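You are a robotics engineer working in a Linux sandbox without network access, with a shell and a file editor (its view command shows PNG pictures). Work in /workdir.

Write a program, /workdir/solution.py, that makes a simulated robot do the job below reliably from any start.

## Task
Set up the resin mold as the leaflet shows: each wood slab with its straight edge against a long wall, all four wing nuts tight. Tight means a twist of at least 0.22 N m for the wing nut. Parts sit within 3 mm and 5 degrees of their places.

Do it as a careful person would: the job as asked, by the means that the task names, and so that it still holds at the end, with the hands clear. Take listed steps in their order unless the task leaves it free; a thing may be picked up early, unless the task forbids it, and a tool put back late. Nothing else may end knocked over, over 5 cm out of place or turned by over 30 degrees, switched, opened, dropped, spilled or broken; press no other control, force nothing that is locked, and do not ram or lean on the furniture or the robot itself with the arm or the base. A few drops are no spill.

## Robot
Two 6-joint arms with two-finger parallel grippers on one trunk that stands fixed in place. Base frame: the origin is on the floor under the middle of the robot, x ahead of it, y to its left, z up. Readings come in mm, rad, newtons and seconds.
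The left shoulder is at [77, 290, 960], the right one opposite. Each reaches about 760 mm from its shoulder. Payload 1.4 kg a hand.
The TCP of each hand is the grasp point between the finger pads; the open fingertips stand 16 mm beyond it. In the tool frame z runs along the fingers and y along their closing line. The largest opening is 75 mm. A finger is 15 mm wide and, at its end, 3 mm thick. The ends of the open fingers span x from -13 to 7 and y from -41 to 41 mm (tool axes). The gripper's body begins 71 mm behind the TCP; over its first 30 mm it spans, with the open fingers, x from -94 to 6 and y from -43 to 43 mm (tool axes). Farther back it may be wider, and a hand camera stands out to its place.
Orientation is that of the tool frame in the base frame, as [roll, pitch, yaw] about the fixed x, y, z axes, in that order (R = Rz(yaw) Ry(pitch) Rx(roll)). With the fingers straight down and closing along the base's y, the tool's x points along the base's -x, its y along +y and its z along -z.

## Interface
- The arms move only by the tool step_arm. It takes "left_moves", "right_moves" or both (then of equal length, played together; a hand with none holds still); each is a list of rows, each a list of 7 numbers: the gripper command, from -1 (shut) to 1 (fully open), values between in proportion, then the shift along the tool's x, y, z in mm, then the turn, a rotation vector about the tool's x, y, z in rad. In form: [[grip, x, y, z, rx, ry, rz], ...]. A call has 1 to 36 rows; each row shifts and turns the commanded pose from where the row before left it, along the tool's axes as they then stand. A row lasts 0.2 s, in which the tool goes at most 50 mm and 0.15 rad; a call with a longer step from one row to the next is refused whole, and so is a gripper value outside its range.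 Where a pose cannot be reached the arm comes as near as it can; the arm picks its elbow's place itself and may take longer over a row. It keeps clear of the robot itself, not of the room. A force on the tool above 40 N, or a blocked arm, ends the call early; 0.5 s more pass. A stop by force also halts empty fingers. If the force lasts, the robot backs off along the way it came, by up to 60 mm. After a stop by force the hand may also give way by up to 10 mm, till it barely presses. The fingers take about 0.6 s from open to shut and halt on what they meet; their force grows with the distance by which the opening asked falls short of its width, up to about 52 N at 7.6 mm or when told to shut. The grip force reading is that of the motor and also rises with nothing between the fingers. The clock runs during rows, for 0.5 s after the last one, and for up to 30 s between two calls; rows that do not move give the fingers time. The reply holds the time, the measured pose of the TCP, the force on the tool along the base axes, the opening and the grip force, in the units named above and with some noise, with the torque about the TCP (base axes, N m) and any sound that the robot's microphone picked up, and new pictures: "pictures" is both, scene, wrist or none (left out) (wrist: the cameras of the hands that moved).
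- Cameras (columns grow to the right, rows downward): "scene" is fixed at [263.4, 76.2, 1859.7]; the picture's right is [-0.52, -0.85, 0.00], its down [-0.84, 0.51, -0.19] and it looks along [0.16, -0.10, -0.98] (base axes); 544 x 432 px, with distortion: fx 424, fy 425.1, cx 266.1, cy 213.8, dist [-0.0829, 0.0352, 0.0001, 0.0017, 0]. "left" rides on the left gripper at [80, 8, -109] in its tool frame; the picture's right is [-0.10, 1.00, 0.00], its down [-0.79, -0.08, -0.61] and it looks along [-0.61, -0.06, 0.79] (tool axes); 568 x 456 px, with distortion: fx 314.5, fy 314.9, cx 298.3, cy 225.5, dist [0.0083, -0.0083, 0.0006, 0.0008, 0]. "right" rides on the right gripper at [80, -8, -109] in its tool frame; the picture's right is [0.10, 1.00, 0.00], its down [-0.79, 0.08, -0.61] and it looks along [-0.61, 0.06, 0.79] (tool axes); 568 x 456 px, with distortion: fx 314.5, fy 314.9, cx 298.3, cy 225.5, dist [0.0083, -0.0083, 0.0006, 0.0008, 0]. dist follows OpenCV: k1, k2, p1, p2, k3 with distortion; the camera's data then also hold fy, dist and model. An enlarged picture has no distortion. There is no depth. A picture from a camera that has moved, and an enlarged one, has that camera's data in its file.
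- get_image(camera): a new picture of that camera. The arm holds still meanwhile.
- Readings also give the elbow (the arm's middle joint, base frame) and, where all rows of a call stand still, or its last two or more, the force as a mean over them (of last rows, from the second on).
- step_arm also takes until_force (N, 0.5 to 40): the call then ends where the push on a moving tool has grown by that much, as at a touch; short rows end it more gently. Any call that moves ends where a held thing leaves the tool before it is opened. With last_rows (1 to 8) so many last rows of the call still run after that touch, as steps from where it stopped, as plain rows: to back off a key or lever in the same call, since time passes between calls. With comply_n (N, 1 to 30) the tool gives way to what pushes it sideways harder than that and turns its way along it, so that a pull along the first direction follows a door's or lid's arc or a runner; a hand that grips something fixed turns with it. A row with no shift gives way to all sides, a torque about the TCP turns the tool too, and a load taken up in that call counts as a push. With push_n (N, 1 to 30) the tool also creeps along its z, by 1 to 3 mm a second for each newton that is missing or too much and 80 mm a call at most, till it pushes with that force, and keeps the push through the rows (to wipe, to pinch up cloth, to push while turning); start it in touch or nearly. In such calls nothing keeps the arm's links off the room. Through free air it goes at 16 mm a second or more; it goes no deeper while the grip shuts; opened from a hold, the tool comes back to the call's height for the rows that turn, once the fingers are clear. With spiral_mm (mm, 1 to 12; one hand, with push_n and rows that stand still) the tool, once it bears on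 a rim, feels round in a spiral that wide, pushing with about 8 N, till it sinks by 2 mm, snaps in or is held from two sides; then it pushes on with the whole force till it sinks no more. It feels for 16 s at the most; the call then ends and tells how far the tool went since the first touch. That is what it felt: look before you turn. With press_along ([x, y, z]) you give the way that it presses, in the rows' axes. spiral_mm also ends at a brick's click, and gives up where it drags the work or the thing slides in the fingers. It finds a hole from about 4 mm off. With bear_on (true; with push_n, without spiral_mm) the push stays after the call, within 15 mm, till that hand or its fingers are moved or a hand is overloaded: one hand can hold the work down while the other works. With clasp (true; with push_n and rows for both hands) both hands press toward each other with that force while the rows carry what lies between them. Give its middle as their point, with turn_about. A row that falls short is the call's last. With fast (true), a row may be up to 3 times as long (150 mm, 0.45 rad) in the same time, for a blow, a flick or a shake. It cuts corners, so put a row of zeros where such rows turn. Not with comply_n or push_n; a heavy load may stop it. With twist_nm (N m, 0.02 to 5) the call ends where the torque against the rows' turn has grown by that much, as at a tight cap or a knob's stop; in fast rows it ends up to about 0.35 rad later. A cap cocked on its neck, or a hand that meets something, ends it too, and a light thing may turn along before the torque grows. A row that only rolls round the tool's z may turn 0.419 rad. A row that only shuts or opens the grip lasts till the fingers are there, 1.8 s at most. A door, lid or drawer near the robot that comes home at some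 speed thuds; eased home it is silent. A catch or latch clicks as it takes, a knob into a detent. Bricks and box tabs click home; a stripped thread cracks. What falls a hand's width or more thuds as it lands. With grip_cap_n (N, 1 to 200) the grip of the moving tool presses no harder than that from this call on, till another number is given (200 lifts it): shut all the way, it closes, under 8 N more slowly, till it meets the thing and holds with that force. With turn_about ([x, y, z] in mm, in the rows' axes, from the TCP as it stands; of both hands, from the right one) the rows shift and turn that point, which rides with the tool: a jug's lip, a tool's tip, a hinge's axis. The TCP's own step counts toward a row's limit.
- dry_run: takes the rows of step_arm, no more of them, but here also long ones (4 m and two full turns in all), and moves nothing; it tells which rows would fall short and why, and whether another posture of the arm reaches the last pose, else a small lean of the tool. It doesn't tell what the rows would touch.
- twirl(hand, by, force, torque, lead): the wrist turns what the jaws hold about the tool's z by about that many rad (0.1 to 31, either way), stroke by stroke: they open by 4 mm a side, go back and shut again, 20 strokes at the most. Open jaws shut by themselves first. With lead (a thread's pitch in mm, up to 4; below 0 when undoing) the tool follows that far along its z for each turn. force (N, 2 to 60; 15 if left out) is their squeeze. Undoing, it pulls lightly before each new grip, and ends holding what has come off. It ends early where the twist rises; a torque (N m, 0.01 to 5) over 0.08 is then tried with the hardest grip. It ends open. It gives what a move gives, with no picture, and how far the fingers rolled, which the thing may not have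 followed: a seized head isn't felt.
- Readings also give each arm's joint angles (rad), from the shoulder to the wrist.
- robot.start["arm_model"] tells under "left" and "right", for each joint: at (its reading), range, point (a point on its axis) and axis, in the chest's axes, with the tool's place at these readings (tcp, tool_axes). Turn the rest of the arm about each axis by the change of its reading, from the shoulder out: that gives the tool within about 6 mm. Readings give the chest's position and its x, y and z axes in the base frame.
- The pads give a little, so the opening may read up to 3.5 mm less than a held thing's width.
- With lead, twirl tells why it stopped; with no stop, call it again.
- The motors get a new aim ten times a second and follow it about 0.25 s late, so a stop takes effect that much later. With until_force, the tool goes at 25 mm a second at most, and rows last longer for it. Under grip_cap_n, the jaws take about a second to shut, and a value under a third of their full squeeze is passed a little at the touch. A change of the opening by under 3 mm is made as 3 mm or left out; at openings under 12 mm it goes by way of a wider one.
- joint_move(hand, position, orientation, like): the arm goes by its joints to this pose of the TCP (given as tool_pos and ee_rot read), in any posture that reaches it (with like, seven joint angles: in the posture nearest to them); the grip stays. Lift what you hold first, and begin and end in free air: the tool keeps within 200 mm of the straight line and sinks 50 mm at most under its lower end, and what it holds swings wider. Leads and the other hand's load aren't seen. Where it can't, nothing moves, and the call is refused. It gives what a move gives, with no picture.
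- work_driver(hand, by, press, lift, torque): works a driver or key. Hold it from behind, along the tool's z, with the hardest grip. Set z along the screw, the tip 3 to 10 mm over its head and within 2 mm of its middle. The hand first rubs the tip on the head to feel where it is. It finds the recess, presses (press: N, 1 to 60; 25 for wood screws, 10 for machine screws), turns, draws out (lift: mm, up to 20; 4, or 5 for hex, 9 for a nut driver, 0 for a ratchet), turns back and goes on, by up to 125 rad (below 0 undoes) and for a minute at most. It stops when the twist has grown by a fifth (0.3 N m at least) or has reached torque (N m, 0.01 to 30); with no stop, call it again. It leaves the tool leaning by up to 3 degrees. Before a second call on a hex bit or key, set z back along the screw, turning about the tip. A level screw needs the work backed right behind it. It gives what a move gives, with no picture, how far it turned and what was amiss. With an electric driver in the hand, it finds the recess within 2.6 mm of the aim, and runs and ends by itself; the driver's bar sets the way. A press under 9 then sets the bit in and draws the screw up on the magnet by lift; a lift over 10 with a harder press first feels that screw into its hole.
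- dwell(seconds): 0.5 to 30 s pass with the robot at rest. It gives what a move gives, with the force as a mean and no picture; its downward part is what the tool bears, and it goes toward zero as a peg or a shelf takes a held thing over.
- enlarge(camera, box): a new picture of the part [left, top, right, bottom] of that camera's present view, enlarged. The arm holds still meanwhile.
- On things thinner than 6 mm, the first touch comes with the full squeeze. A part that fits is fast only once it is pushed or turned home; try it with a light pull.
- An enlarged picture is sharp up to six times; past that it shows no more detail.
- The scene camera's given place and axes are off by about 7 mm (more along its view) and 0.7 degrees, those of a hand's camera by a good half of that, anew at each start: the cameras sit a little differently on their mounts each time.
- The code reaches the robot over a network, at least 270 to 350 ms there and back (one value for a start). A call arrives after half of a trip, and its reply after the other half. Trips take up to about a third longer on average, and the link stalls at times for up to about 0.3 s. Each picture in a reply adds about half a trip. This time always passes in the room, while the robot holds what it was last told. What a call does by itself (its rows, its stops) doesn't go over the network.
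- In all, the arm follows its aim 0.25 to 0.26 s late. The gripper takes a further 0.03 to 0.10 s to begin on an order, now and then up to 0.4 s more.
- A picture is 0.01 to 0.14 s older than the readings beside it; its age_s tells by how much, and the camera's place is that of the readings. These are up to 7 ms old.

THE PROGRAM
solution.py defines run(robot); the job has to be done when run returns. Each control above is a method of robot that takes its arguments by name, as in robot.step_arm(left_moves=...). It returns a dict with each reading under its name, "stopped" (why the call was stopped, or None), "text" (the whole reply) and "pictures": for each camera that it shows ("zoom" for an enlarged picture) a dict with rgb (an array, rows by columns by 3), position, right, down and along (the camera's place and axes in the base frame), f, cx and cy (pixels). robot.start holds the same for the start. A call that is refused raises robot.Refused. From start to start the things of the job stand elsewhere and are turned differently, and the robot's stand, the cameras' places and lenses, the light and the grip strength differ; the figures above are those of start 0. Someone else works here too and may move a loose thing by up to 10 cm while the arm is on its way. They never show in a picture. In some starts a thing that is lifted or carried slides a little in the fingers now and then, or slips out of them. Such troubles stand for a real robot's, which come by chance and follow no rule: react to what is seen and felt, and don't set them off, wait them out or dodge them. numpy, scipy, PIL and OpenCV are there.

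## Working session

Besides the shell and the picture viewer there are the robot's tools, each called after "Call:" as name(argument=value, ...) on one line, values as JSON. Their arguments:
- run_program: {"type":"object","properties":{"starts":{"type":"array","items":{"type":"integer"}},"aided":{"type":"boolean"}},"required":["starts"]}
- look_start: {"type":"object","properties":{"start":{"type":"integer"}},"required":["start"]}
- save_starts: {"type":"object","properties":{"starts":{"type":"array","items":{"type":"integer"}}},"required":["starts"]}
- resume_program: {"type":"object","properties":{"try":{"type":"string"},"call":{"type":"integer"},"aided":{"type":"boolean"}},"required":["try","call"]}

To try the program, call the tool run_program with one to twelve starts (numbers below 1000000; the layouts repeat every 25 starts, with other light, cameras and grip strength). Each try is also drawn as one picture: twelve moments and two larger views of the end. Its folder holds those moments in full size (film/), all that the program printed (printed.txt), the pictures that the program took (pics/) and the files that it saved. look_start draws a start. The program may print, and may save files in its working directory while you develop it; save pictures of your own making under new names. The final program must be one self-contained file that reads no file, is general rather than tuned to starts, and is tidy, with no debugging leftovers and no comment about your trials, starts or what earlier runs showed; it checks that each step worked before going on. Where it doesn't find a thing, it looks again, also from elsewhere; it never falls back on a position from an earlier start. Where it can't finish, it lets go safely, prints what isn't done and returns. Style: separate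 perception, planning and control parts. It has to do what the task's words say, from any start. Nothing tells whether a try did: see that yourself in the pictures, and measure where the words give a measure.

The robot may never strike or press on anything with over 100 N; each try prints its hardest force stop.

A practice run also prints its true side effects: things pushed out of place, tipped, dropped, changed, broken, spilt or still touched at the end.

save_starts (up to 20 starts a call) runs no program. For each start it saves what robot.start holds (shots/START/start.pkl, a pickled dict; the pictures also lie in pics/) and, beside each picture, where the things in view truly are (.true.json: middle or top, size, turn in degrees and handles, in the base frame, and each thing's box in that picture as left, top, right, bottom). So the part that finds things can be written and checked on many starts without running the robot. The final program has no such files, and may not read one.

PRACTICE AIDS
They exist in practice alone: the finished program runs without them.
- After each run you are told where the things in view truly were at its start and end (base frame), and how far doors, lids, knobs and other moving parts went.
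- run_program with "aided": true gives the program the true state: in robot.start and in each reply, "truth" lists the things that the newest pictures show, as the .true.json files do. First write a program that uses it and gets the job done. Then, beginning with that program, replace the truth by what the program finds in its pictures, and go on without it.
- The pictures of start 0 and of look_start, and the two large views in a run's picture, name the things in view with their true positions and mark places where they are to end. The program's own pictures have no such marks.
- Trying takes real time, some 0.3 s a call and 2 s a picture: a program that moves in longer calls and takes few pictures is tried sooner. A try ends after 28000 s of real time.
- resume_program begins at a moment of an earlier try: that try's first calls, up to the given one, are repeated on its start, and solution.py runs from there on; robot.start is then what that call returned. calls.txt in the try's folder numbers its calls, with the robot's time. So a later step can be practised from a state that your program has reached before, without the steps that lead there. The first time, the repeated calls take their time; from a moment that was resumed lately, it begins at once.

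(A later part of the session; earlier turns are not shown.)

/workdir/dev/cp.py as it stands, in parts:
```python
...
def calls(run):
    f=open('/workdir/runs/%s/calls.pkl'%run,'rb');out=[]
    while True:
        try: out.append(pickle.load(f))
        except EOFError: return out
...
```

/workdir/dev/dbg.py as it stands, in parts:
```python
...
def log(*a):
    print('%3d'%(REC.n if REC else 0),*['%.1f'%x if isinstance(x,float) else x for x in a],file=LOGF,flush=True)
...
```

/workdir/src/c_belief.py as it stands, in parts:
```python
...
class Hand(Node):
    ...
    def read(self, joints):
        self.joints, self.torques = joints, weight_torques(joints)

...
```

```bash
cd /workdir && cat src/d_vision.py; cat dev/ed.py dev/mk.py dev/core.py dev/t13.py
```

```text
# ======================================================================================
# Perception: pictures, and fitting the models to their edges
# ======================================================================================
def picture_pose(picture):
    axes = np.array([picture["right"], picture["down"], picture["along"]], float).T
    return pose(Rotation.from_matrix(axes).as_matrix(), picture["position"])


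class View:
    """One picture with its lens's data."""

    def __init__(self, picture):
        self.rgb = np.ascontiguousarray(picture["rgb"], np.float32)
        self.size = np.array(self.rgb.shape[1::-1])
        self.focal = np.array([picture["f"], picture.get("fy", picture["f"])], float)
        self.centre = np.array([picture["cx"], picture["cy"]], float) - 0.5
        self.dist = np.asarray(picture.get("dist", np.zeros(5)), float)

    def project(self, points):
        """Pixels of points that are given in the camera's axes."""
        xy = np.clip(points[..., :2] / np.maximum(points[..., 2:], 1.0), -1.6, 1.6)
        x, y = xy[..., 0], xy[..., 1]
        k1, k2, p1, p2, k3 = self.dist
        r2 = x * x + y * y
        radial = 1 + r2 * (k1 + r2 * (k2 + r2 * k3))
        bent = np.stack([x * radial + 2 * p1 * x * y + p2 * (r2 + 2 * x * x),
                         y * radial + p1 * (r2 + 2 * y * y) + 2 * p2 * x * y], axis=-1)
        return bent * self.focal + self.centre

    def shows(self, pixels, border=3):
        return ((pixels > border) & (pixels < self.size - 1 - border)).all(axis=-1)

    def sample(self, pixels):
        grid = pixels.reshape(len(pixels), -1, 2).astype(np.float32)
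        out = cv2.remap(self.rgb, grid[..., 0], grid[..., 1], cv2.INTER_CUBIC, borderMode=cv2.BORDER_REPLICATE)
        return out.reshape(pixels.shape[:-1] + (3,)).clip(0, 255)


def tint(rgb):
    """Redness, blueness and brightness on logarithmic scales."""
    log = np.log(rgb + 12.0)
    return np.stack([log[..., 0] - log[..., 1], log[..., 2] - log[..., 1], log[..., 1]], axis=-1)


def hidden(eye, points, blockers):
    """Which points lie behind one of the blockers: (pose, solids, margin)."""
    out = np.zeros(len(points), bool)
    for frame, solids, margin in blockers:
        back = inv(frame)
        local_eye, local = apply(back, eye), apply(back, points)
        for solid in solids:
            out |= solid.hides(local_eye, local, margin)
    return out


def face_tint(view, lens, body, blockers):
    """The usual tint of what shows of a body's top face, or None."""
    frame, shape = body.pose, body.shape
    if shape.face is None:
        return np.zeros(3)
    world = apply(frame, shape.face)
    pixels = view.project(apply(inv(lens), world))
    shown = view.shows(pixels)
    shown[shown] = ~hidden(lens[:3, 3], world[shown], blockers + [(frame, shape.extras, 0.7)])
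    return np.median(tint(view.sample(pixels[shown])), axis=0) if shown.sum() >= 3 else None


def find_edges(view, lens, body, blockers, reach):
    """Looks across each visible edge of a body, up to reach pixels to either side.

    Returns the edge points, their normals in the picture, for each the positions along
    the normal and the merits of the best few edges found there, and the points' weights.
    """
    frame = body.pose
    to_camera = inv(lens) @ frame
    points, tangents, normals, kinds = body.shape.edges(inv(to_camera)[:3, 3])
    local = apply(to_camera, points)
    pixels = view.project(local)
    keep = view.shows(pixels) & (local[:, 2] > 30)
    if keep.sum() >= 6:
        keep[keep] = ~hidden(lens[:3, 3], apply(frame, points[keep]), blockers)
    face = face_tint(view, lens, body, blockers) if keep.sum() >= 6 else None
    if face is None:
        return None
    points, tangents, normals, kinds, pixels = (a[keep] for a in (points, tangents, normals, kinds, pixels))
    along = view.project(apply(to_camera, points + 0.5 * tangents)) - pixels
    outward = view.project(apply(to_camera, points + 0.5 * normals)) - pixels
    weight = np.minimum(norm(along, axis=1), 1.5)
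    along /= np.maximum(norm(along, axis=1, keepdims=True), 1e-9)
    across = along[:, ::-1] * [1, -1]
    across *= np.where((across * outward).sum(axis=1) < 0, -1, 1)[:, None]

    offsets = np.arange(-reach - 4, reach + 4.1, 0.5)
    line = pixels[:, None] + offsets[:, None] * across[:, None]
    profile = sum(view.sample(line + k * along[:, None]) for k in (-1, 0, 1)) / 3
    strength = 2 * norm(ndimage.gaussian_filter1d(profile, 1.5, axis=1, order=1), axis=2)
    tints = tint(ndimage.uniform_filter1d(profile, 3, axis=1))
    inside, outside = np.roll(tints, 5, axis=1), np.roll(tints, -5, axis=1)
    scale = np.where(kinds[:, None, None] == HUE_EDGE, [0.25, 0.25, 1.2],
                     [0.09, 0.09, 0.55 if body.shape.colour == "metal" else 0.3])
    like_inside, like_outside = (1 / (1 + (((t - face) / scale) ** 2).sum(axis=2)) for t in (inside, outside))
    darker_inside = np.clip((outside - inside)[..., 2] / 0.3, 0, 1)
    bounding = like_inside * (1.15 - like_outside)
    fitting = np.choose(kinds[:, None], [bounding, bounding, darker_inside, 0.4])
    merit = fitting * strength ** 2 / (strength ** 2 + 49)
    before, after = np.roll(strength, 1, axis=1), np.roll(strength, -1, axis=1)
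    merit *= (strength > before) & (strength >= after) & (strength > 3) & (np.abs(offsets) <= reach)
    exact = offsets + 0.25 * (before - after) / np.minimum(before - 2 * strength + after, -1e-6)
    best = np.argsort(-merit, axis=1)[:, :3]
    found = np.take_along_axis(exact, best, axis=1) + (pixels * across).sum(axis=1, keepdims=True)
    return points, across, found, np.take_along_axis(merit, best, axis=1), weight


def fit(belief, views, camera, bodies, screens=list, reaches=(10, 5, 2.5), start=None):
    """Updates the belief till the bodies' edges and those in the views agree.

    All views are from the camera as it stands. screens() lists what else hides things.
    start is a change of the belief's state to begin from.
    """
    size = len(belief.covariance)
    moved = np.zeros(size) if start is None else start.copy()
    belief.step(moved)
    coarsest = min(view.focal[0] for view in views)
    for reach in reaches:
        matches, lens = [], camera.pose
        blockers = [(body.pose, body.shape.solids, 1.0) for body in bodies]
        for (index, body), view in itertools.product(enumerate(bodies), views):
            others = [] if body.shape.face is None else screens() + blockers[:index] + blockers[index + 1:]
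            zoom = view.focal[0] / coarsest
            edges = find_edges(view, lens, body, others, np.ceil(reach * zoom))
            if edges is not None:
                matches.append((body, view, zoom, edges))
        for width in np.geomspace(0.6, 0.2, 4) * reach:
            information, gradient = np.zeros((size, size)), np.zeros(size)
            tally = {body: np.zeros(2) for body in bodies}
            lens, camera_twists = camera.pose, belief.twists(camera)
            for body, view, zoom, (points, across, found, merit, weight) in matches:
                world = apply(body.pose, points)
                local = apply(inv(lens), world)
                errors = (view.project(local) * across).sum(axis=1, keepdims=True) - found
                trust = merit / (1 + (errors / (width * zoom)) ** 2) ** 2
                pick = trust.argmax(axis=1)[:, None]
                error, trust, merit = (np.take_along_axis(a, pick, axis=1)[:, 0] for a in (errors, trust, merit))
                tally[body] += [weight.sum(), weight @ ((np.abs(error) < 0.6 + 0.5 * zoom) & (merit > 0.04))]
                pull = across * view.focal / local[:, 2:]
                pull = np.c_[pull, -(pull * local[:, :2]).sum(axis=1) / local[:, 2]] @ lens[:3, :3].T
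                slopes = np.c_[pull, np.cross(world, pull)]
                weights = weight * trust / (zoom * (0.9 + 0.3 * width) ** 2)
                twists = belief.twists(body) - camera_twists
                information += twists.T @ (slopes.T @ (slopes * weights[:, None])) @ twists
                gradient += twists.T @ (slopes.T @ (weights * error))
            system = np.eye(size) + belief.covariance @ information
            change = np.linalg.solve(system, belief.covariance @ (information @ moved - gradient)) - moved
            belief.step(change)
            moved += change
    covariance = np.linalg.solve(system, belief.covariance)
    belief.covariance = (covariance + covariance.T) / 2
    for body, (seen, agreeing) in tally.items():
        body.seen, body.support = seen, agreeing / max(seen, 1)
    return matches


# ======================================================================================
# Perception: colours, and searching for things by them
# ======================================================================================
# Tints relative to the table's: usual value and tolerance.
COLOURS = {"table": ((0, 0, -0.1), (0.06, 0.06, 0.6)),
           "blue": ((-0.54, 0.37, -0.2), (0.2, 0.13, 0.3)),
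           "white": ((-0.16, -0.05, 0.35), (0.08, 0.07, 0.25)),
           "metal": ((-0.15, -0.04, 0.1), (0.06, 0.06, 0.55)),
           "paper": ((-0.15, -0.08, 0.0), (0.07, 0.08, 0.4)),
           "maple": ((0.0, -0.36, 0.17), (0.1, 0.12, 0.35)),
           "walnut": ((0.1, -0.2, -0.6), (0.08, 0.08, 0.35))}


def table_tint(view):
    """The tint of the pink table top: the commonest colour that is neither grey nor wood."""
    tints = tint(cv2.blur(view.rgb, (5, 5))[::4, ::4]).reshape(-1, 3)
    pink = tints[(tints[:, 0] > 0.07) & (tints[:, 1] > -0.08) & (tints.sum(axis=1) > 4.3)
                 & (tints[:, 0] + tints[:, 1] > 0.12) & (tints[:, 0] > tints[:, 1])]
    if len(pink) < 100:
        return None
    middle = np.median(pink, axis=0)
    near = pink[norm((pink - middle)[:, :2], axis=1) < 0.06]
    return np.r_[np.median(near[:, :2], axis=0), np.percentile(near[:, 2], 65)] if len(near) else middle


def likeness(tints, colour, table):
    """How well each tint is the colour's, from 0 to 1."""
    usual, tolerance = COLOURS[colour]
    off = (((tints - table - usual) / tolerance) ** 2).sum(axis=-1)
    return (1 / (1 + (off / 2) ** 2)).astype(np.float32)


def clear_pixels(view, lens, blockers):
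    """1 where none of the blockers covers the picture, else 0."""
    mask = np.ones(view.rgb.shape[:2], np.float32)
    for frame, solids, _ in blockers:
        for solid in solids:
            corners = apply(inv(lens) @ frame, solid.corners)
            corners[:, 2] = np.maximum(corners[:, 2], 10)
            pixels = corners[:, :2] / corners[:, 2:] * view.focal + view.centre
            cv2.fillConvexPoly(mask, cv2.convexHull(pixels.round().astype(np.int32)), 0)
    return cv2.erode(mask, np.ones((5, 5), np.uint8))


def sweep(belief, view, camera, bodies, table, blockers=()):
    """The change of the belief that moves the bodies, as one, to where their colours agree best."""
    lens, pivot = camera.pose, bodies[0].pose[:3, 3]
    clear, tints = clear_pixels(view, lens, blockers), tint(cv2.GaussianBlur(view.rgb, (0, 0), 0.8))
    maps = {body.shape.colour: (likeness(tints, body.shape.colour, table) - 0.4) * clear for body in bodies}
    probes = []
    for body in bodies:
        shape = body.shape
        every = max(1, len(shape.rim) // 70)
        rim, outward = shape.rim[::every], shape.outward[::every]
        depth = min(6.0, shape.width / 4)
        points = np.vstack([rim - depth * outward, rim + depth * outward])
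        probes.append((shape.colour, apply(body.pose, points) - pivot, np.repeat([every, -0.7 * every], len(rim))))
    relative = belief.relative(bodies[0], camera)
    covariance = relative @ belief.covariance @ relative.T + np.diag(spread(0.05, 0.01) ** 2)
    root, random = np.linalg.cholesky(covariance), np.random.default_rng(0)
    samples = 1.3 * random.normal(size=(2000, 6))
    for blur in (6, 4, 3, 2, 1.5, 1):
        twists = samples @ root.T
        turns, scores = Rotation.from_rotvec(twists[:, 3:]).as_matrix(), np.zeros(len(twists))
        for colour, points, weights in probes:
            moved = points @ turns.transpose(0, 2, 1) + pivot + twists[:, None, :3]
            pixels = view.project(apply(inv(lens), moved)).astype(np.float32)
            soft = cv2.GaussianBlur(maps[colour], (0, 0), blur)
            scores += cv2.remap(soft, pixels[..., 0], pixels[..., 1], cv2.INTER_LINEAR) @ weights
        scores -= 0.004 * np.abs(scores).max() * (samples ** 2).sum(axis=1)
        best = samples[np.argsort(-scores)[:25]]
        mix = random.integers(len(best), size=(3, 800))
        samples = np.vstack([best, best[mix[0] // 2] + 0.5 * (best[mix[1]] - best[mix[2]])])
    return belief.covariance @ relative.T @ np.linalg.solve(covariance, root @ best[0])


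class TopView:
    """What some views from one place show of a level plane, seen from straight above."""

    def __init__(self, views, lens, blockers, z, bounds, step):
        self.step, self.origin = step, np.asarray(bounds[0], float)
        xs, ys = (np.arange(low, high, step) for low, high in zip(*bounds))
        local = apply(inv(lens), np.dstack([*np.meshgrid(xs, ys), np.full((len(ys), len(xs)), z)])).astype(np.float32)
        rgb, self.known = np.zeros(local.shape, np.float32), np.zeros(local.shape[:2], bool)
        for view in sorted(views, key=lambda view: view.focal[0]):
            pixels = view.project(local).astype(np.float32)
            clear = cv2.remap(clear_pixels(view, lens, blockers), pixels, None, cv2.INTER_NEAREST) > 0
            shown = clear & view.shows(pixels, 0) & (local[..., 2] > 30)
            rgb[shown] = cv2.remap(cv2.GaussianBlur(view.rgb, (0, 0), 0.7), pixels, None, cv2.INTER_LINEAR)[shown]
            self.known |= shown
        self.tints = tint(rgb)

    def likeness(self, colour, table):
        return likeness(self.tints, colour, table) * self.known

    def cells(self, points):
        return ((np.asarray(points)[..., :2] - self.origin) / self.step).round().astype(np.int32)

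    def erase(self, body):
        outline = apply(body.pose, at_height(body.shape.footprint, 0))
        mask = cv2.fillConvexPoly(np.zeros(self.known.shape, np.uint8), cv2.convexHull(self.cells(outline)), 1)
        self.known &= cv2.dilate(mask, np.ones((3, 3), np.uint8)) == 0

    def places(self, scores, yaws, least, size, count):
        """The places (x, y, yaw) with the best scores, none within a rectangle of this size round another."""
        scores, out = scores.copy(), []
        while len(out) < count and scores.max() > least:
            row, column = np.unravel_index(scores.argmax(), scores.shape)
            out.append((*(self.origin + self.step * np.array([column, row])), yaws[row, column]))
            taken = apply(flat(*out[-1][:2], 0, out[-1][2]), at_height(rectangle(*size), 0))
            cv2.fillConvexPoly(scores, self.cells(taken), -1)
        return out


def table_outline(top, table):
    """The corners of the table's top, from its colour."""
    mask = cv2.morphologyEx((top.likeness("table", table) > 0.5).astype(np.uint8), cv2.MORPH_OPEN, np.ones((5, 5)))
    count, labels, stats, _ = cv2.connectedComponentsWithStats(mask)
    large = 1 + np.flatnonzero(stats[1:, cv2.CC_STAT_AREA] > 0.1 * stats[1:, cv2.CC_STAT_AREA].max())
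    cells = cv2.findNonZero(np.isin(labels, large).astype(np.uint8))
    return top.origin + top.step * cv2.convexHull(cells)[:, 0]


def propose_long(top, shape, table, count):
    """Places (x, y, yaw) where a face of the shape's colour and size stands out."""
    colour, around = top.likeness(shape.colour, table), top.likeness("table", table)
    reach = int(np.hypot(shape.length, shape.width) / 2 / top.step) + 8
    best, best_yaw = np.zeros_like(colour), np.zeros_like(colour)
    for yaw in rad(np.arange(0, 180, 3)):
        masks = []
        for grown in (-3, 3, 17):
            corners = rectangle(shape.length + grown, np.ptp(shape.outline[:, 1]) + grown) @ rot_z(yaw)[:2, :2].T
            masks.append(cv2.fillConvexPoly(np.zeros((2 * reach + 1,) * 2, np.float32),
                                            (16 * (corners / top.step + reach)).astype(np.int32), 1, shift=4))
        face, ring = masks[0] / masks[0].sum(), (masks[2] - masks[1]) / (masks[2] - masks[1]).sum()
        score = cv2.filter2D(colour, -1, face - 0.8 * ring, borderType=cv2.BORDER_CONSTANT)
        score *= 0.3 + 0.7 * cv2.filter2D(around, -1, ring)
        best_yaw[score > best] = yaw
        best = np.maximum(best, score)
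    return top.places(best, best_yaw, 0.1, (1.5 * shape.length, 2 * shape.width), count)


def propose_nuts(top, table, count):
    """Places (x, y, 0) where a dark spot lies in a light, grey ring."""
    radius = top.step * np.hypot(*np.mgrid[-30:31, -30:31])

    def mean(image, inner, outer):
        kernel = ((radius >= inner) & (radius <= outer)).astype(np.float32)
        return cv2.filter2D(image.astype(np.float32), -1, kernel / kernel.sum())

    light = top.tints[..., 2]
    contrast = np.clip(mean(light, 5, 8) - mean(light, 0, 2.5), 0, 1)
    grey = mean(top.likeness("metal", table), 5, 8)
    score = contrast * grey * (mean(top.known, 0, 9) > 0.9) * mean(top.likeness("table", table), 14, 28)
    return top.places(score, 0 * score, 0.02, (26, 26), count)


def edge_score(view, lens, body, blockers, slack=1.0):
    """How much edge lies within slack pixels of where the body's edges should be, and how much could."""
    edges = find_edges(view, lens, body, blockers, np.ceil(slack + 0.5))
    if edges is None:
        return np.zeros(2)
    points, across, found, merit, weight = edges
    errors = (view.project(apply(inv(lens) @ body.pose, points)) * across).sum(axis=1, keepdims=True) - found
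    return np.array([weight @ (merit / (1 + (errors / slack) ** 4)).max(axis=1), weight.sum()])


def sub(f,a,b,n=1):
    f='/workdir/src/'+[x for x in __import__('os').listdir('/workdir/src') if x.startswith(f)][0]
    s=open(f).read();assert s.count(a)==n,(f,a,s.count(a));open(f,'w').write(s.replace(a,b))
def between(f,a,b,new):
    f='/workdir/src/'+[x for x in __import__('os').listdir('/workdir/src') if x.startswith(f)][0]
    s=open(f).read();assert s.count(a)==1,(f,a,s.count(a));i=s.index(a);j=s.index(b,i+1) if b else len(s);open(f,'w').write(s[:i]+new+s[j:])
import sys,glob
src=''.join(open(f).read() for f in sorted(glob.glob('/workdir/src/[a-z]_*.py')))
for f in sys.argv[1:]: src+='\n'+open('/workdir/dev/'+f).read()
open('/workdir/solution.py','w').write(src.rstrip()+'\n');compile(src,'s','exec')
import sys,glob,time
for f in sorted(glob.glob('/workdir/src/[a-z]_*.py')): exec(compile(open(f).read(),f,'exec'))
np.set_printoptions(precision=2,suppress=True,linewidth=200)
sys.path.insert(0,'/workdir/dev')
from data import *
exec(open('/workdir/dev/draw.py').read())
def true_poses(s):
    out=[];T=truth(s)
    if not any(t['name']=='mold base' for t in T):
        T.append(dict(name='mold base',centre=[570,{3:100,15:50}.get(s%25,0),0],yaw=-90))
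    for t in T:
        sh,off={'mold base':(BASE,0),'long mold wall':(LONG_WALL,0),'short mold wall':(SHORT_WALL,90),'walnut slab':(WALNUT,0),'maple slab':(MAPLE,0),'clamp bar':(BAR,90),'wing nut':(NUT,0)}.get(t['name'],(None,0))
        if sh: out.append((sh,flat(*t['centre'][:2],0,rad(t['yaw']+off))))
    return out
# offline: plan every transfer of the job from the true layouts
exec(open('/workdir/dev/core.py').read())
class A:
    def __init__(s,n): s.name=n;s.hand=Hand(pose(position=(60,300*SIDE[n],960)))
arms=[A(n) for n in SIDE]
def sym(shape,local): return [local@flat(0,0,0,a) for a in np.arange(0,2*np.pi-.1,shape.period)]
def desc(p): 
    g=p.grasp;return '%s%s(%.1f o%d l%d)'%(p.arm.name[0].upper(),'!' if p.final else '>',p.cost,g.tool[0,3],np.degrees(np.arcsin(g.tool[:3,2]@[*(-g.tool[:2,0]/norm(g.tool[:2,0])),0])))
for s in map(int,sys.argv[1:]):
    W=World();t=time.time()
    for sh,P in true_poses(s): W.lay(W.lost(sh)[0],P)
    bx,by=W.base.pose[:2,3];W.leaflet=flat(bx+135,by,740);W.outline=np.array([(bx-238,by-550),(bx-238,by+550),(bx+330,by+550),(bx+330,by-550)])
    out=[]
    def do(shape,local,zones=(),body=None,use=arms):
        for k in range(4):
            goals=[W.base.pose@l for l in sym(shape,local)] if local is not None else []
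            if shape is NUT: goals=[W.base.pose@local@flat(0,0,0,a) for a in rad(np.arange(0,360,45))]
            B=[body] if body else W.loose(shape)
            if shape is NUT: B=[min(B,key=lambda b:norm(b.pose[:2,3]-[60,-300]))]
            plans=[p for b in B if (p:=plan_transfer(W,use,b,goals,zones))]
            if not plans:
                b=B[0];out.append(shape.name[:2]+' NONE[%d,%d]'%(len(holds(arms,Relief(W),b.pose,grasps(shape))),sum(len(holds(arms,Relief(W,[b]),g,[x for x in grasps(shape) if x.exact],release_opening)) for g in goals)));W.attach(b,W.base,local,np.zeros(6));return
            p=min(plans,key=lambda p:p.cost);out.append(shape.name[:2]+desc(p));body=p.body
            if p.final: W.attach(p.body,W.base,local,np.zeros(6));return
            W.lay(p.body,p.place)
            if local is None: return
    zone=[np.array([(200,by-150),(200,by+150),(bx+100,by+150),(bx+100,by-150)])]
    do(LONG_WALL,NEAR_WALL,zone)
    for b in W.loose(SHORT_WALL): do(SHORT_WALL,None,zone,b)
    W.lay(W.base,flat(max(bx-238+104,420),by,0,-np.pi/2))
    do(LONG_WALL,FAR_WALL)
    for l in SHORT_WALL_PLACES: do(SHORT_WALL,l)
    for sh in (WALNUT,MAPLE): do(sh,slid(SLAB_PLACES[sh],0,14,0))
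    for l in BAR_PLACES: do(BAR,l)
    W.lay(W.base,flat(W.base.pose[0,3],max(by,260),0,-np.pi/2))
    for l in NUT_PLACES: do(NUT,l)
    print(s,'%ds'%(time.time()-t),' '.join(o for o in out if 'NONE' in o or float(o.split('(')[1].split()[0])>(4 if '!' in o else 7)),flush=True)
```

```bash
cd /workdir && for s in 37 38 41; do echo "=== $s"; grep -E "STEP|MISHAP|plan|tow|raked|survey|ALERT" runs/023_start$s/log.txt | cut -c1-140 | head -90; done
```

```text
=== 37
  0 STEP 0 finding the parts
  8 survey lost []
 20 STEP 1 the near long wall
 20 plan long wall left True 0.2 [556.5 340.4] [486.2 152.9]
 32 STEP 2 bringing the base within reach
 32 plan aside short wall left 2.6 [376.  236.5] [360. 385.]
 44 plan aside short wall left 2.5 [383.   49.3] [382. -65.]
 59   tow [-163.8    1. ] 3.5 [-0.7  0.   0.  -0.2]
 60   tow [-122.1    3.3] 5.7 [-1.6  0.4  4.1  1.2]
 61   tow [-72.7   4.3] 7.0 [-1.4  1.   4.9  1.7]
 62   tow [-22.9   3.1] 8.2 [-1.2  1.5  3.4  0.8]
 63   tow [ 8.4 -0.3] 7.2 [-0.5  0.5 -1.2 -0.3]
 64   tow [ 1.3 -2.6] 7.4 [-0.8 -0.1  0.1 -0.2]
 67   towed [-5.2  1.8  0.6 -0.  -0.  -0.7]
 67 STEP 3 the far long wall
 67 plan long wall left True 0.2 [528.  406.3] [479.8 153.5]
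 79 STEP 4 a short wall
 79 plan short wall left True 0.0 [357.4 383.9] [399.3 271.2]
 97 STEP 5 a short wall
 97 plan short wall left True 0.0 [379.7 -65.1] [396.7  39.5]
112 STEP 6 the walnut slab
112 plan walnut slab left True 3.9 [551.8 -51.3] [366.9 155.6]
124 STEP 7 the walnut slab against its wall
130 STEP 8 the maple slab
130 plan maple slab right True 2.4 [ 498.  -152.1] [430.7 155.7]
144 STEP 9 the maple slab against its wall
151 STEP 10 a clamp bar
151 plan clamp bar left True 0.9 [570.1 508.1] [397.6 214.4]
165 STEP 11 a clamp bar
165 plan clamp bar left True 1.3 [550.3 594.5] [396.3  94.8]
177 STEP 12 bringing the studs within reach
177 STEP 13 a wing nut
177 plan wing nut right False 2.7 [ 472.8 -232.3] [360. -90.]
190 MISHAP the wing nut is out of reach
193 MISHAP the wing nut is out of reach
196 MISHAP the wing nut is out of reach
199 MISHAP the wing nut is out of reach
202 MISHAP the wing nut is out of reach
205 MISHAP the wing nut is out of reach
208 MISHAP the wing nut is out of reach
211 MISHAP the wing nut is out of reach
=== 38
  0 STEP 0 finding the parts
  8 survey lost []
 20 STEP 1 the near long wall
 20 plan long wall left True 0.0 [499.9 389.7] [439.  193.9]
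 33 STEP 2 bringing the base within reach
 33 plan aside short wall left 2.3 [381.3  48.3] [354. -15.]
 44 plan aside short wall left 2.3 [372.5 274.5] [376. 360.]
 49 MISHAP the left arm was stopped: stopped in row 5 (left hand): the held thing left the tool; the commanded pose is now the measured one
 49   ALERT dropped short wall [372.2 275.5 772.1]
 56   tow [-120.     0.2] 3.5 [-0.1  0.  -0.   0.5]
 57   tow [-74.8   3.5] 5.3 [-1.   0.3  3.7  1. ]
 58   tow [-22.2   1.7] 6.2 [-0.7  0.5  2.   0.3]
 59   tow [-2.6  0.5] 6.5 [-0.5  0.3  0.4 -0. ]
 62   towed [ 5.   0.4  0.2 -0.   0.  -0.2]
 62 STEP 3 the far long wall
 62 plan long wall left True 0.3 [534.7 464.1] [486.  194.3]
 76 STEP 4 a short wall
 76 plan short wall left True 0.0 [352.3 -16.6] [405.4 311.4]
 89 STEP 5 a short wall
 95 survey lost []
 95 MISHAP the short wall is out of reach
 95 MISHAP the short wall is out of reach
 95 MISHAP the short wall is out of reach
 95 MISHAP the short wall is out of reach
 95 MISHAP the short wall is out of reach
 95 MISHAP the short wall is out of reach
 95 MISHAP the short wall is out of reach
 95 MISHAP the short wall is out of reach
=== 41
  0 STEP 0 finding the parts
  9 survey lost ['walnut slab']
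 21 STEP 1 the near long wall
 21 plan long wall left True 0.9 [522.4 257.7] [483.4  -6. ]
 36 STEP 2 bringing the base within reach
 36 plan aside short wall right 2.8 [ 393.9 -133.4] [ 398. -240.]
 48 plan aside short wall left 2.6 [370.2  82.9] [376. 235.]
 64   tow [-163.7   -0.3] 3.5 [-0.2  0.1 -0.   0.4]
 65   tow [-126.3    0.1] 6.2 [-1.7  1.4  3.8 -1.7]
 66   tow [-76.6   1.1] 7.4 [-1.3  1.8  3.7 -3. ]
 67   tow [-27.6   3.1] 8.8 [-2.   1.7  2.8 -2.5]
 68   tow [4.9 0.1] 8.2 [-1.2  0.9 -1.2 -1.5]
 71   towed [-3.1 -0.8  0.1 -0.  -0.   2. ]
 71 STEP 3 the far long wall
 71 plan long wall left False 3.5 [550.4 190.9] [530. 135.]
 82 plan long wall left True 0.8 [530.2 134.2] [480.9  -2.9]
 94 STEP 4 a short wall
 94 plan short wall left True 0.0 [374.1 236. ] [397.3 110.8]
106 STEP 5 a short wall
106 plan short wall right True 0.0 [ 397.8 -240.5] [ 404.4 -120.2]
120 STEP 6 the walnut slab
120 plan walnut slab right False 4.7 [ 530.6 -203.7] [ 552. -190.]
131 plan walnut slab right True 1.0 [ 552.1 -190.1] [369.5  -5.3]
146 STEP 7 the walnut slab against its wall
154 STEP 8 the maple slab
154 plan maple slab right True 0.4 [ 471.7 -310.5] [433.8  -2.4]
161 MISHAP the right arm was stopped: stopped in row 11 (right hand): the held thing left the tool; the commanded pose is now the measured o
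161   ALERT dropped maple slab [ 458.6 -197.3  847.3]
170 survey lost []
170 plan maple slab right True 0.4 [ 464.9 -236.8] [433.7  -2.6]
185 STEP 9 the maple slab against its wall
191 STEP 10 a clamp bar
191 plan clamp bar left True 0.2 [553.7 307.9] [398.1  57.1]
209 STEP 11 a clamp bar
217   raked [-107.1  -69.3    0. ] 1.0
217 plan clamp bar left True 0.8 [575. 361.] [403.1 -63.4]
229 STEP 12 bringing the studs within reach
234   tow [  2.9 243.5] 7.0 [-0.1  0.1 -0.1 -2.2]
235   tow [  1.  192.8] 8.1 [-0.6  1.5  0.3 -1.7]
236   tow [  1.5 137.4] 8.7 [-0.8  2.   0.1 -1.1]
237   tow [ 1.3 82.6] 9.3 [-0.9  2.   0.2 -0.8]
238   tow [ 0.8 23.9] 9.4 [-1.3  0.8  0.1 -0.3]
239   tow [ 0.9 -0.7] 9.4 [-0.8  0.1 -0.1 -0.1]
242   towed [-0.5 -4.4  0.1 -0.   0.  -0.1]
242 STEP 13 a wing nut
242 plan wing nut right False 3.5 [ 514.7 -436.6] [354. -90.]
248 MISHAP the wing nut is not where it was
251 plan wing nut right False 3.6 [ 409.9 -483.9] [354. -90.]
263 plan wing nut left True 0.0 [354. -90.] [319.6 295.5]
311 STEP 14 a wing nut
311 plan wing nut right False 7.2 [ 570.2 -460.5] [354. -90.]
325 plan wing nut left True 0.0 [353.6 -93.5] [318.7 176.8]
376 STEP 15 a wing nut
376 plan wing nut right False 7.2 [ 680.5 -362.5] [420. -65.]
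391 plan wing nut left True 0.0 [422.3 -61.8] [479.7 294.4]
443 STEP 16 a wing nut
443 plan wing nut right False 11.4 [ 745.  -321.6] [420. -65.]
460 plan wing nut left True 0.7 [433.3 -57.6] [477.8 176. ]
514 STEP 17 putting the mold back
518   tow [ 165.5 -244.1] 9.0 [-0.1  0.   0.8 -0. ]
519   tow [ 159.8 -234.5] 14.9 [ 0.9 -8.6 -5.6 -1.6]
520   tow [ 157.2 -224.5] 20.9 [  0.6 -14.2 -12.1  -2.5]
521 MISHAP the left arm was stopped: stopped in row 9 (left hand): the arm was blocked; the commanded pose is now the measured one
525 MISHAP the clamp bar is not where it was
533   tow [ 167.  -208.7] 9.0 [-0.3  0.   0.1 -0.1]
534   tow [ 161.1 -200.8] 15.0 [-0.1 -8.4 -7.1 -1.5]
535 MISHAP the left arm was stopped: stopped in row 9 (left hand): the arm was blocked; the commanded pose is now the measured one
543   tow [ 168.2 -200.2] 9.0 [-0.3  0.   0.  -0.6]
544   tow [ 162.4 -193.5] 15.1 [ 0.4 -8.2 -7.4 -1.6]
545 MISHAP the left arm was stopped: stopped in row 9 (left hand): the arm was blocked; the commanded pose is now the measured one
549 MISHAP the clamp bar is not where it was
557   tow [ 168.1 -190.5] 9.0 [-0.1  0.   0.1 -0.3]
558   tow [ 162.1 -183.1] 15.1 [-0.1 -7.3 -7.3 -1.4]
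559 MISHAP the left arm was stopped: stopped in row 9 (left hand): the arm was blocked; the commanded pose is now the measured one
566   tow [ 168.2 -190.8] 9.0 [-0.1  0.   0.  -0.6]
567   tow [ 162.5 -184.3] 15.2 [ 0.1 -7.8 -7.4 -1.5]
568 MISHAP the left arm was stopped: stopped in row 9 (left hand): the arm was blocked; the commanded pose is now the measured one
572 MISHAP the clamp bar is not where it was
```

```bash
cd /workdir && grep -l "left the tool" runs/*/log.txt; grep -h -B3 -A1 "MISHAP.*left the tool" runs/*/log.txt | cut -c1-150; cat > /tmp/slips.py <<'EOF'
class R: pass
exec(open('/workdir/dev/cp.py').read())
import glob
for f in sorted(glob.glob('/workdir/runs/*/log.txt')):
    if 'left the tool' not in open(f).read(): continue
    run=f.split('/')[-2];C=calls(run)
    for i,(n,k,d) in enumerate(C):
        if d.get('stopped') and 'left the tool' in d['stopped']:
            a='left' if 'left_moves' in k else 'right'
            j=i-1
            while C[j].__getitem__(2).get(a+'_grip_width',0)<C[i-1][2].get(a+'_grip_width',0)+3 and j>i-12: j-=1
            print(run,i)
            for m in range(j,i+1):
                e=C[m][2]
                if 'clock' in e: print('   ',m,C[m][0],e['clock'],e[a+'_tool_pos'],e[a+'_grip_width'],len(C[m][1].get(a+'_moves',[])),(e['stopped'] or '')[:20])
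EOF
python /tmp/slips.py
```

```text
runs/010_start1/log.txt
runs/017_start10/log.txt
runs/017_start2/log.txt
runs/017_start3/log.txt
runs/023_start33/log.txt
runs/023_start38/log.txt
runs/023_start41/log.txt
166    look r 453 0.93 
166   held [-0.  -0.2  0.1 -0.1 -0.1 -0.5]
167    text: stopped in row 13 (right hand): the held thing left the tool; the commanded pose is now the measured one
167 MISHAP the right arm was stopped: stopped in row 13 (right hand): the held thing left the tool; the commanded pose is now the measured one
176 survey lost []
--
524     twist -1.5 17.0
524   stroke 2.6 -175.1 16.0 [ 2.4 -0.4  2.4] 17.0
528    text: stopped in row 11 (left hand): the held thing left the tool; the commanded pose is now the measured one
528 MISHAP the left arm was stopped: stopped in row 11 (left hand): the held thing left the tool; the commanded pose is now the measured one
533    look l 1231 0.77 wal 65 0.45 win 291 0.32
--
499    look l 1157 0.89 sho 36 0.61 win 238 0.57
502   lower [ 2.2 -0.5  7.3 -0.1 -0.9 -0.1]
503    text: stopped in row 5 (left hand): the held thing left the tool; the commanded pose is now the measured one
503 MISHAP the left arm was stopped: stopped in row 5 (left hand): the held thing left the tool; the commanded pose is now the measured one
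508    look l 1176 0.90 sho 19 0.00 wal 36 0.00
--
166    look r 302 0.99 
166   held [-0.5  0.1 -0.1 -0.  -0.   0. ]
167    text: stopped in row 5 (right hand): the held thing left the tool; the commanded pose is now the measured one
167 MISHAP the right arm was stopped: stopped in row 5 (right hand): the held thing left the tool; the commanded pose is now the measured one
167   ALERT dropped maple slab [ 549.1 -177.7  805.1]
--
 47   lower [ 0.1 -1.4  0.2  0.  -0.2  0.1]
 48   shut 11.1 12.0
 49    text: stopped in row 5 (left hand): the held thing left the tool; the commanded pose is now the measured one
 49 MISHAP the left arm was stopped: stopped in row 5 (left hand): the held thing left the tool; the commanded pose is now the measured one
 49   ALERT dropped short wall [372.2 275.5 772.1]
--
160   held [ 0.3  0.2  0.3  0.   0.1 -0.3]
161    text: heard: thud
161    text: stopped in row 11 (right hand): the held thing left the tool; the commanded pose is now the measured one
161 MISHAP the right arm was stopped: stopped in row 11 (right hand): the held thing left the tool; the commanded pose is now the measured one
161   ALERT dropped maple slab [ 458.6 -197.3  847.3]
010_start1 26
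    23 step_arm 82.0 [525.7, 354.6, 761.2] 38.1 4 
    24 step_arm 83.3 [525.6, 354.4, 760.9] 21.8 1 
    25 step_arm 84.8 [520.3, 356.1, 792.6] 21.8 3 
    26 step_arm 87.3 [521.8, 325.3, 852.4] 0.0 16 stopped in row 5 (le
017_start10 167
    164 step_arm 387.0 [513.0, -286.0, 758.1] 60.5 2 
    165 step_arm 388.8 [512.1, -285.9, 756.4] 43.7 1 
    166 step_arm 390.3 [510.7, -284.7, 780.0] 43.7 3 
    167 step_arm 393.9 [530.4, -282.8, 816.6] 0.0 17 stopped in row 13 (r
017_start2 528
    516 step_arm 1232.2 [523.7, 240.6, 809.9] 15.8 2 
    517 step_arm 1233.8 [521.2, 241.3, 808.5] 15.8 2 
    518 step_arm 1235.0 [520.6, 241.0, 808.6] 15.8 2 
    519 step_arm 1236.2 [519.6, 242.5, 807.9] 16.0 2 
    520 step_arm 1237.5 [519.1, 242.5, 807.5] 16.0 2 
    521 step_arm 1238.7 [519.0, 242.1, 807.0] 16.0 2 
    522 step_arm 1239.9 [518.5, 243.1, 806.0] 16.0 2 
    523 step_arm 1241.2 [518.5, 242.7, 805.8] 16.0 2 
    524 step_arm 1242.5 [518.4, 245.1, 805.2] 16.0 2 
    525 step_arm 1245.6 [523.2, 248.2, 804.7] 54.0 10 
    526 step_arm 1246.7 [514.3, 247.6, 803.3] 54.0 1 
    527 step_arm 1247.7 [514.6, 247.4, 802.9] 54.0 1 
    528 step_arm 1252.2 [519.3, 225.6, 809.6] 0.0 13 stopped in row 11 (l
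017_start3 503
    491 step_arm 1212.1 [518.0, 357.5, 809.7] 16.4 10 stopped in row 3 (le
    492 step_arm 1213.6 [518.3, 357.6, 809.2] 15.7 3 
    493 step_arm 1214.9 [518.4, 357.7, 809.3] 16.1 2 
    494 step_arm 1216.1 [518.3, 357.6, 809.8] 15.7 1 
    495 step_arm 1217.4 [520.4, 356.7, 809.5] 53.9 1 
    496 step_arm 1218.9 [518.0, 353.6, 833.2] 53.9 3 
    498 step_arm 1222.0 [524.9, 236.2, 862.7] 53.9 4 
    500 step_arm 1224.7 [522.4, 239.9, 834.9] 53.9 2 
    501 step_arm 1225.8 [517.0, 240.2, 828.6] 53.9 1 
    502 step_arm 1227.3 [515.4, 240.7, 804.0] 53.9 3 
    503 step_arm 1229.9 [538.3, 246.2, 802.9] 0.0 10 stopped in row 5 (le
023_start33 167
    164 step_arm 436.5 [563.1, -295.1, 761.2] 60.5 5 
    165 step_arm 438.3 [563.5, -295.2, 761.2] 43.9 1 
    166 step_arm 440.1 [558.4, -295.0, 786.5] 43.9 5 
    167 step_arm 442.4 [543.9, -185.1, 826.6] 0.0 16 stopped in row 5 (ri
023_start38 49
    47 step_arm 157.6 [372.7, 282.7, 761.0] 27.2 6 
    48 step_arm 158.9 [372.4, 282.4, 760.5] 11.1 1 
    49 step_arm 160.9 [372.6, 282.9, 793.3] 0.0 5 stopped in row 5 (le
023_start41 161
    158 step_arm 437.0 [468.2, -302.4, 758.7] 60.0 5 
    159 step_arm 438.7 [468.3, -301.8, 758.6] 43.5 1 
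    160 step_arm 440.6 [467.8, -302.5, 787.3] 43.5 5 
    161 step_arm 444.1 [458.5, -198.1, 868.9] 0.0 23 stopped in row 11 (r
```

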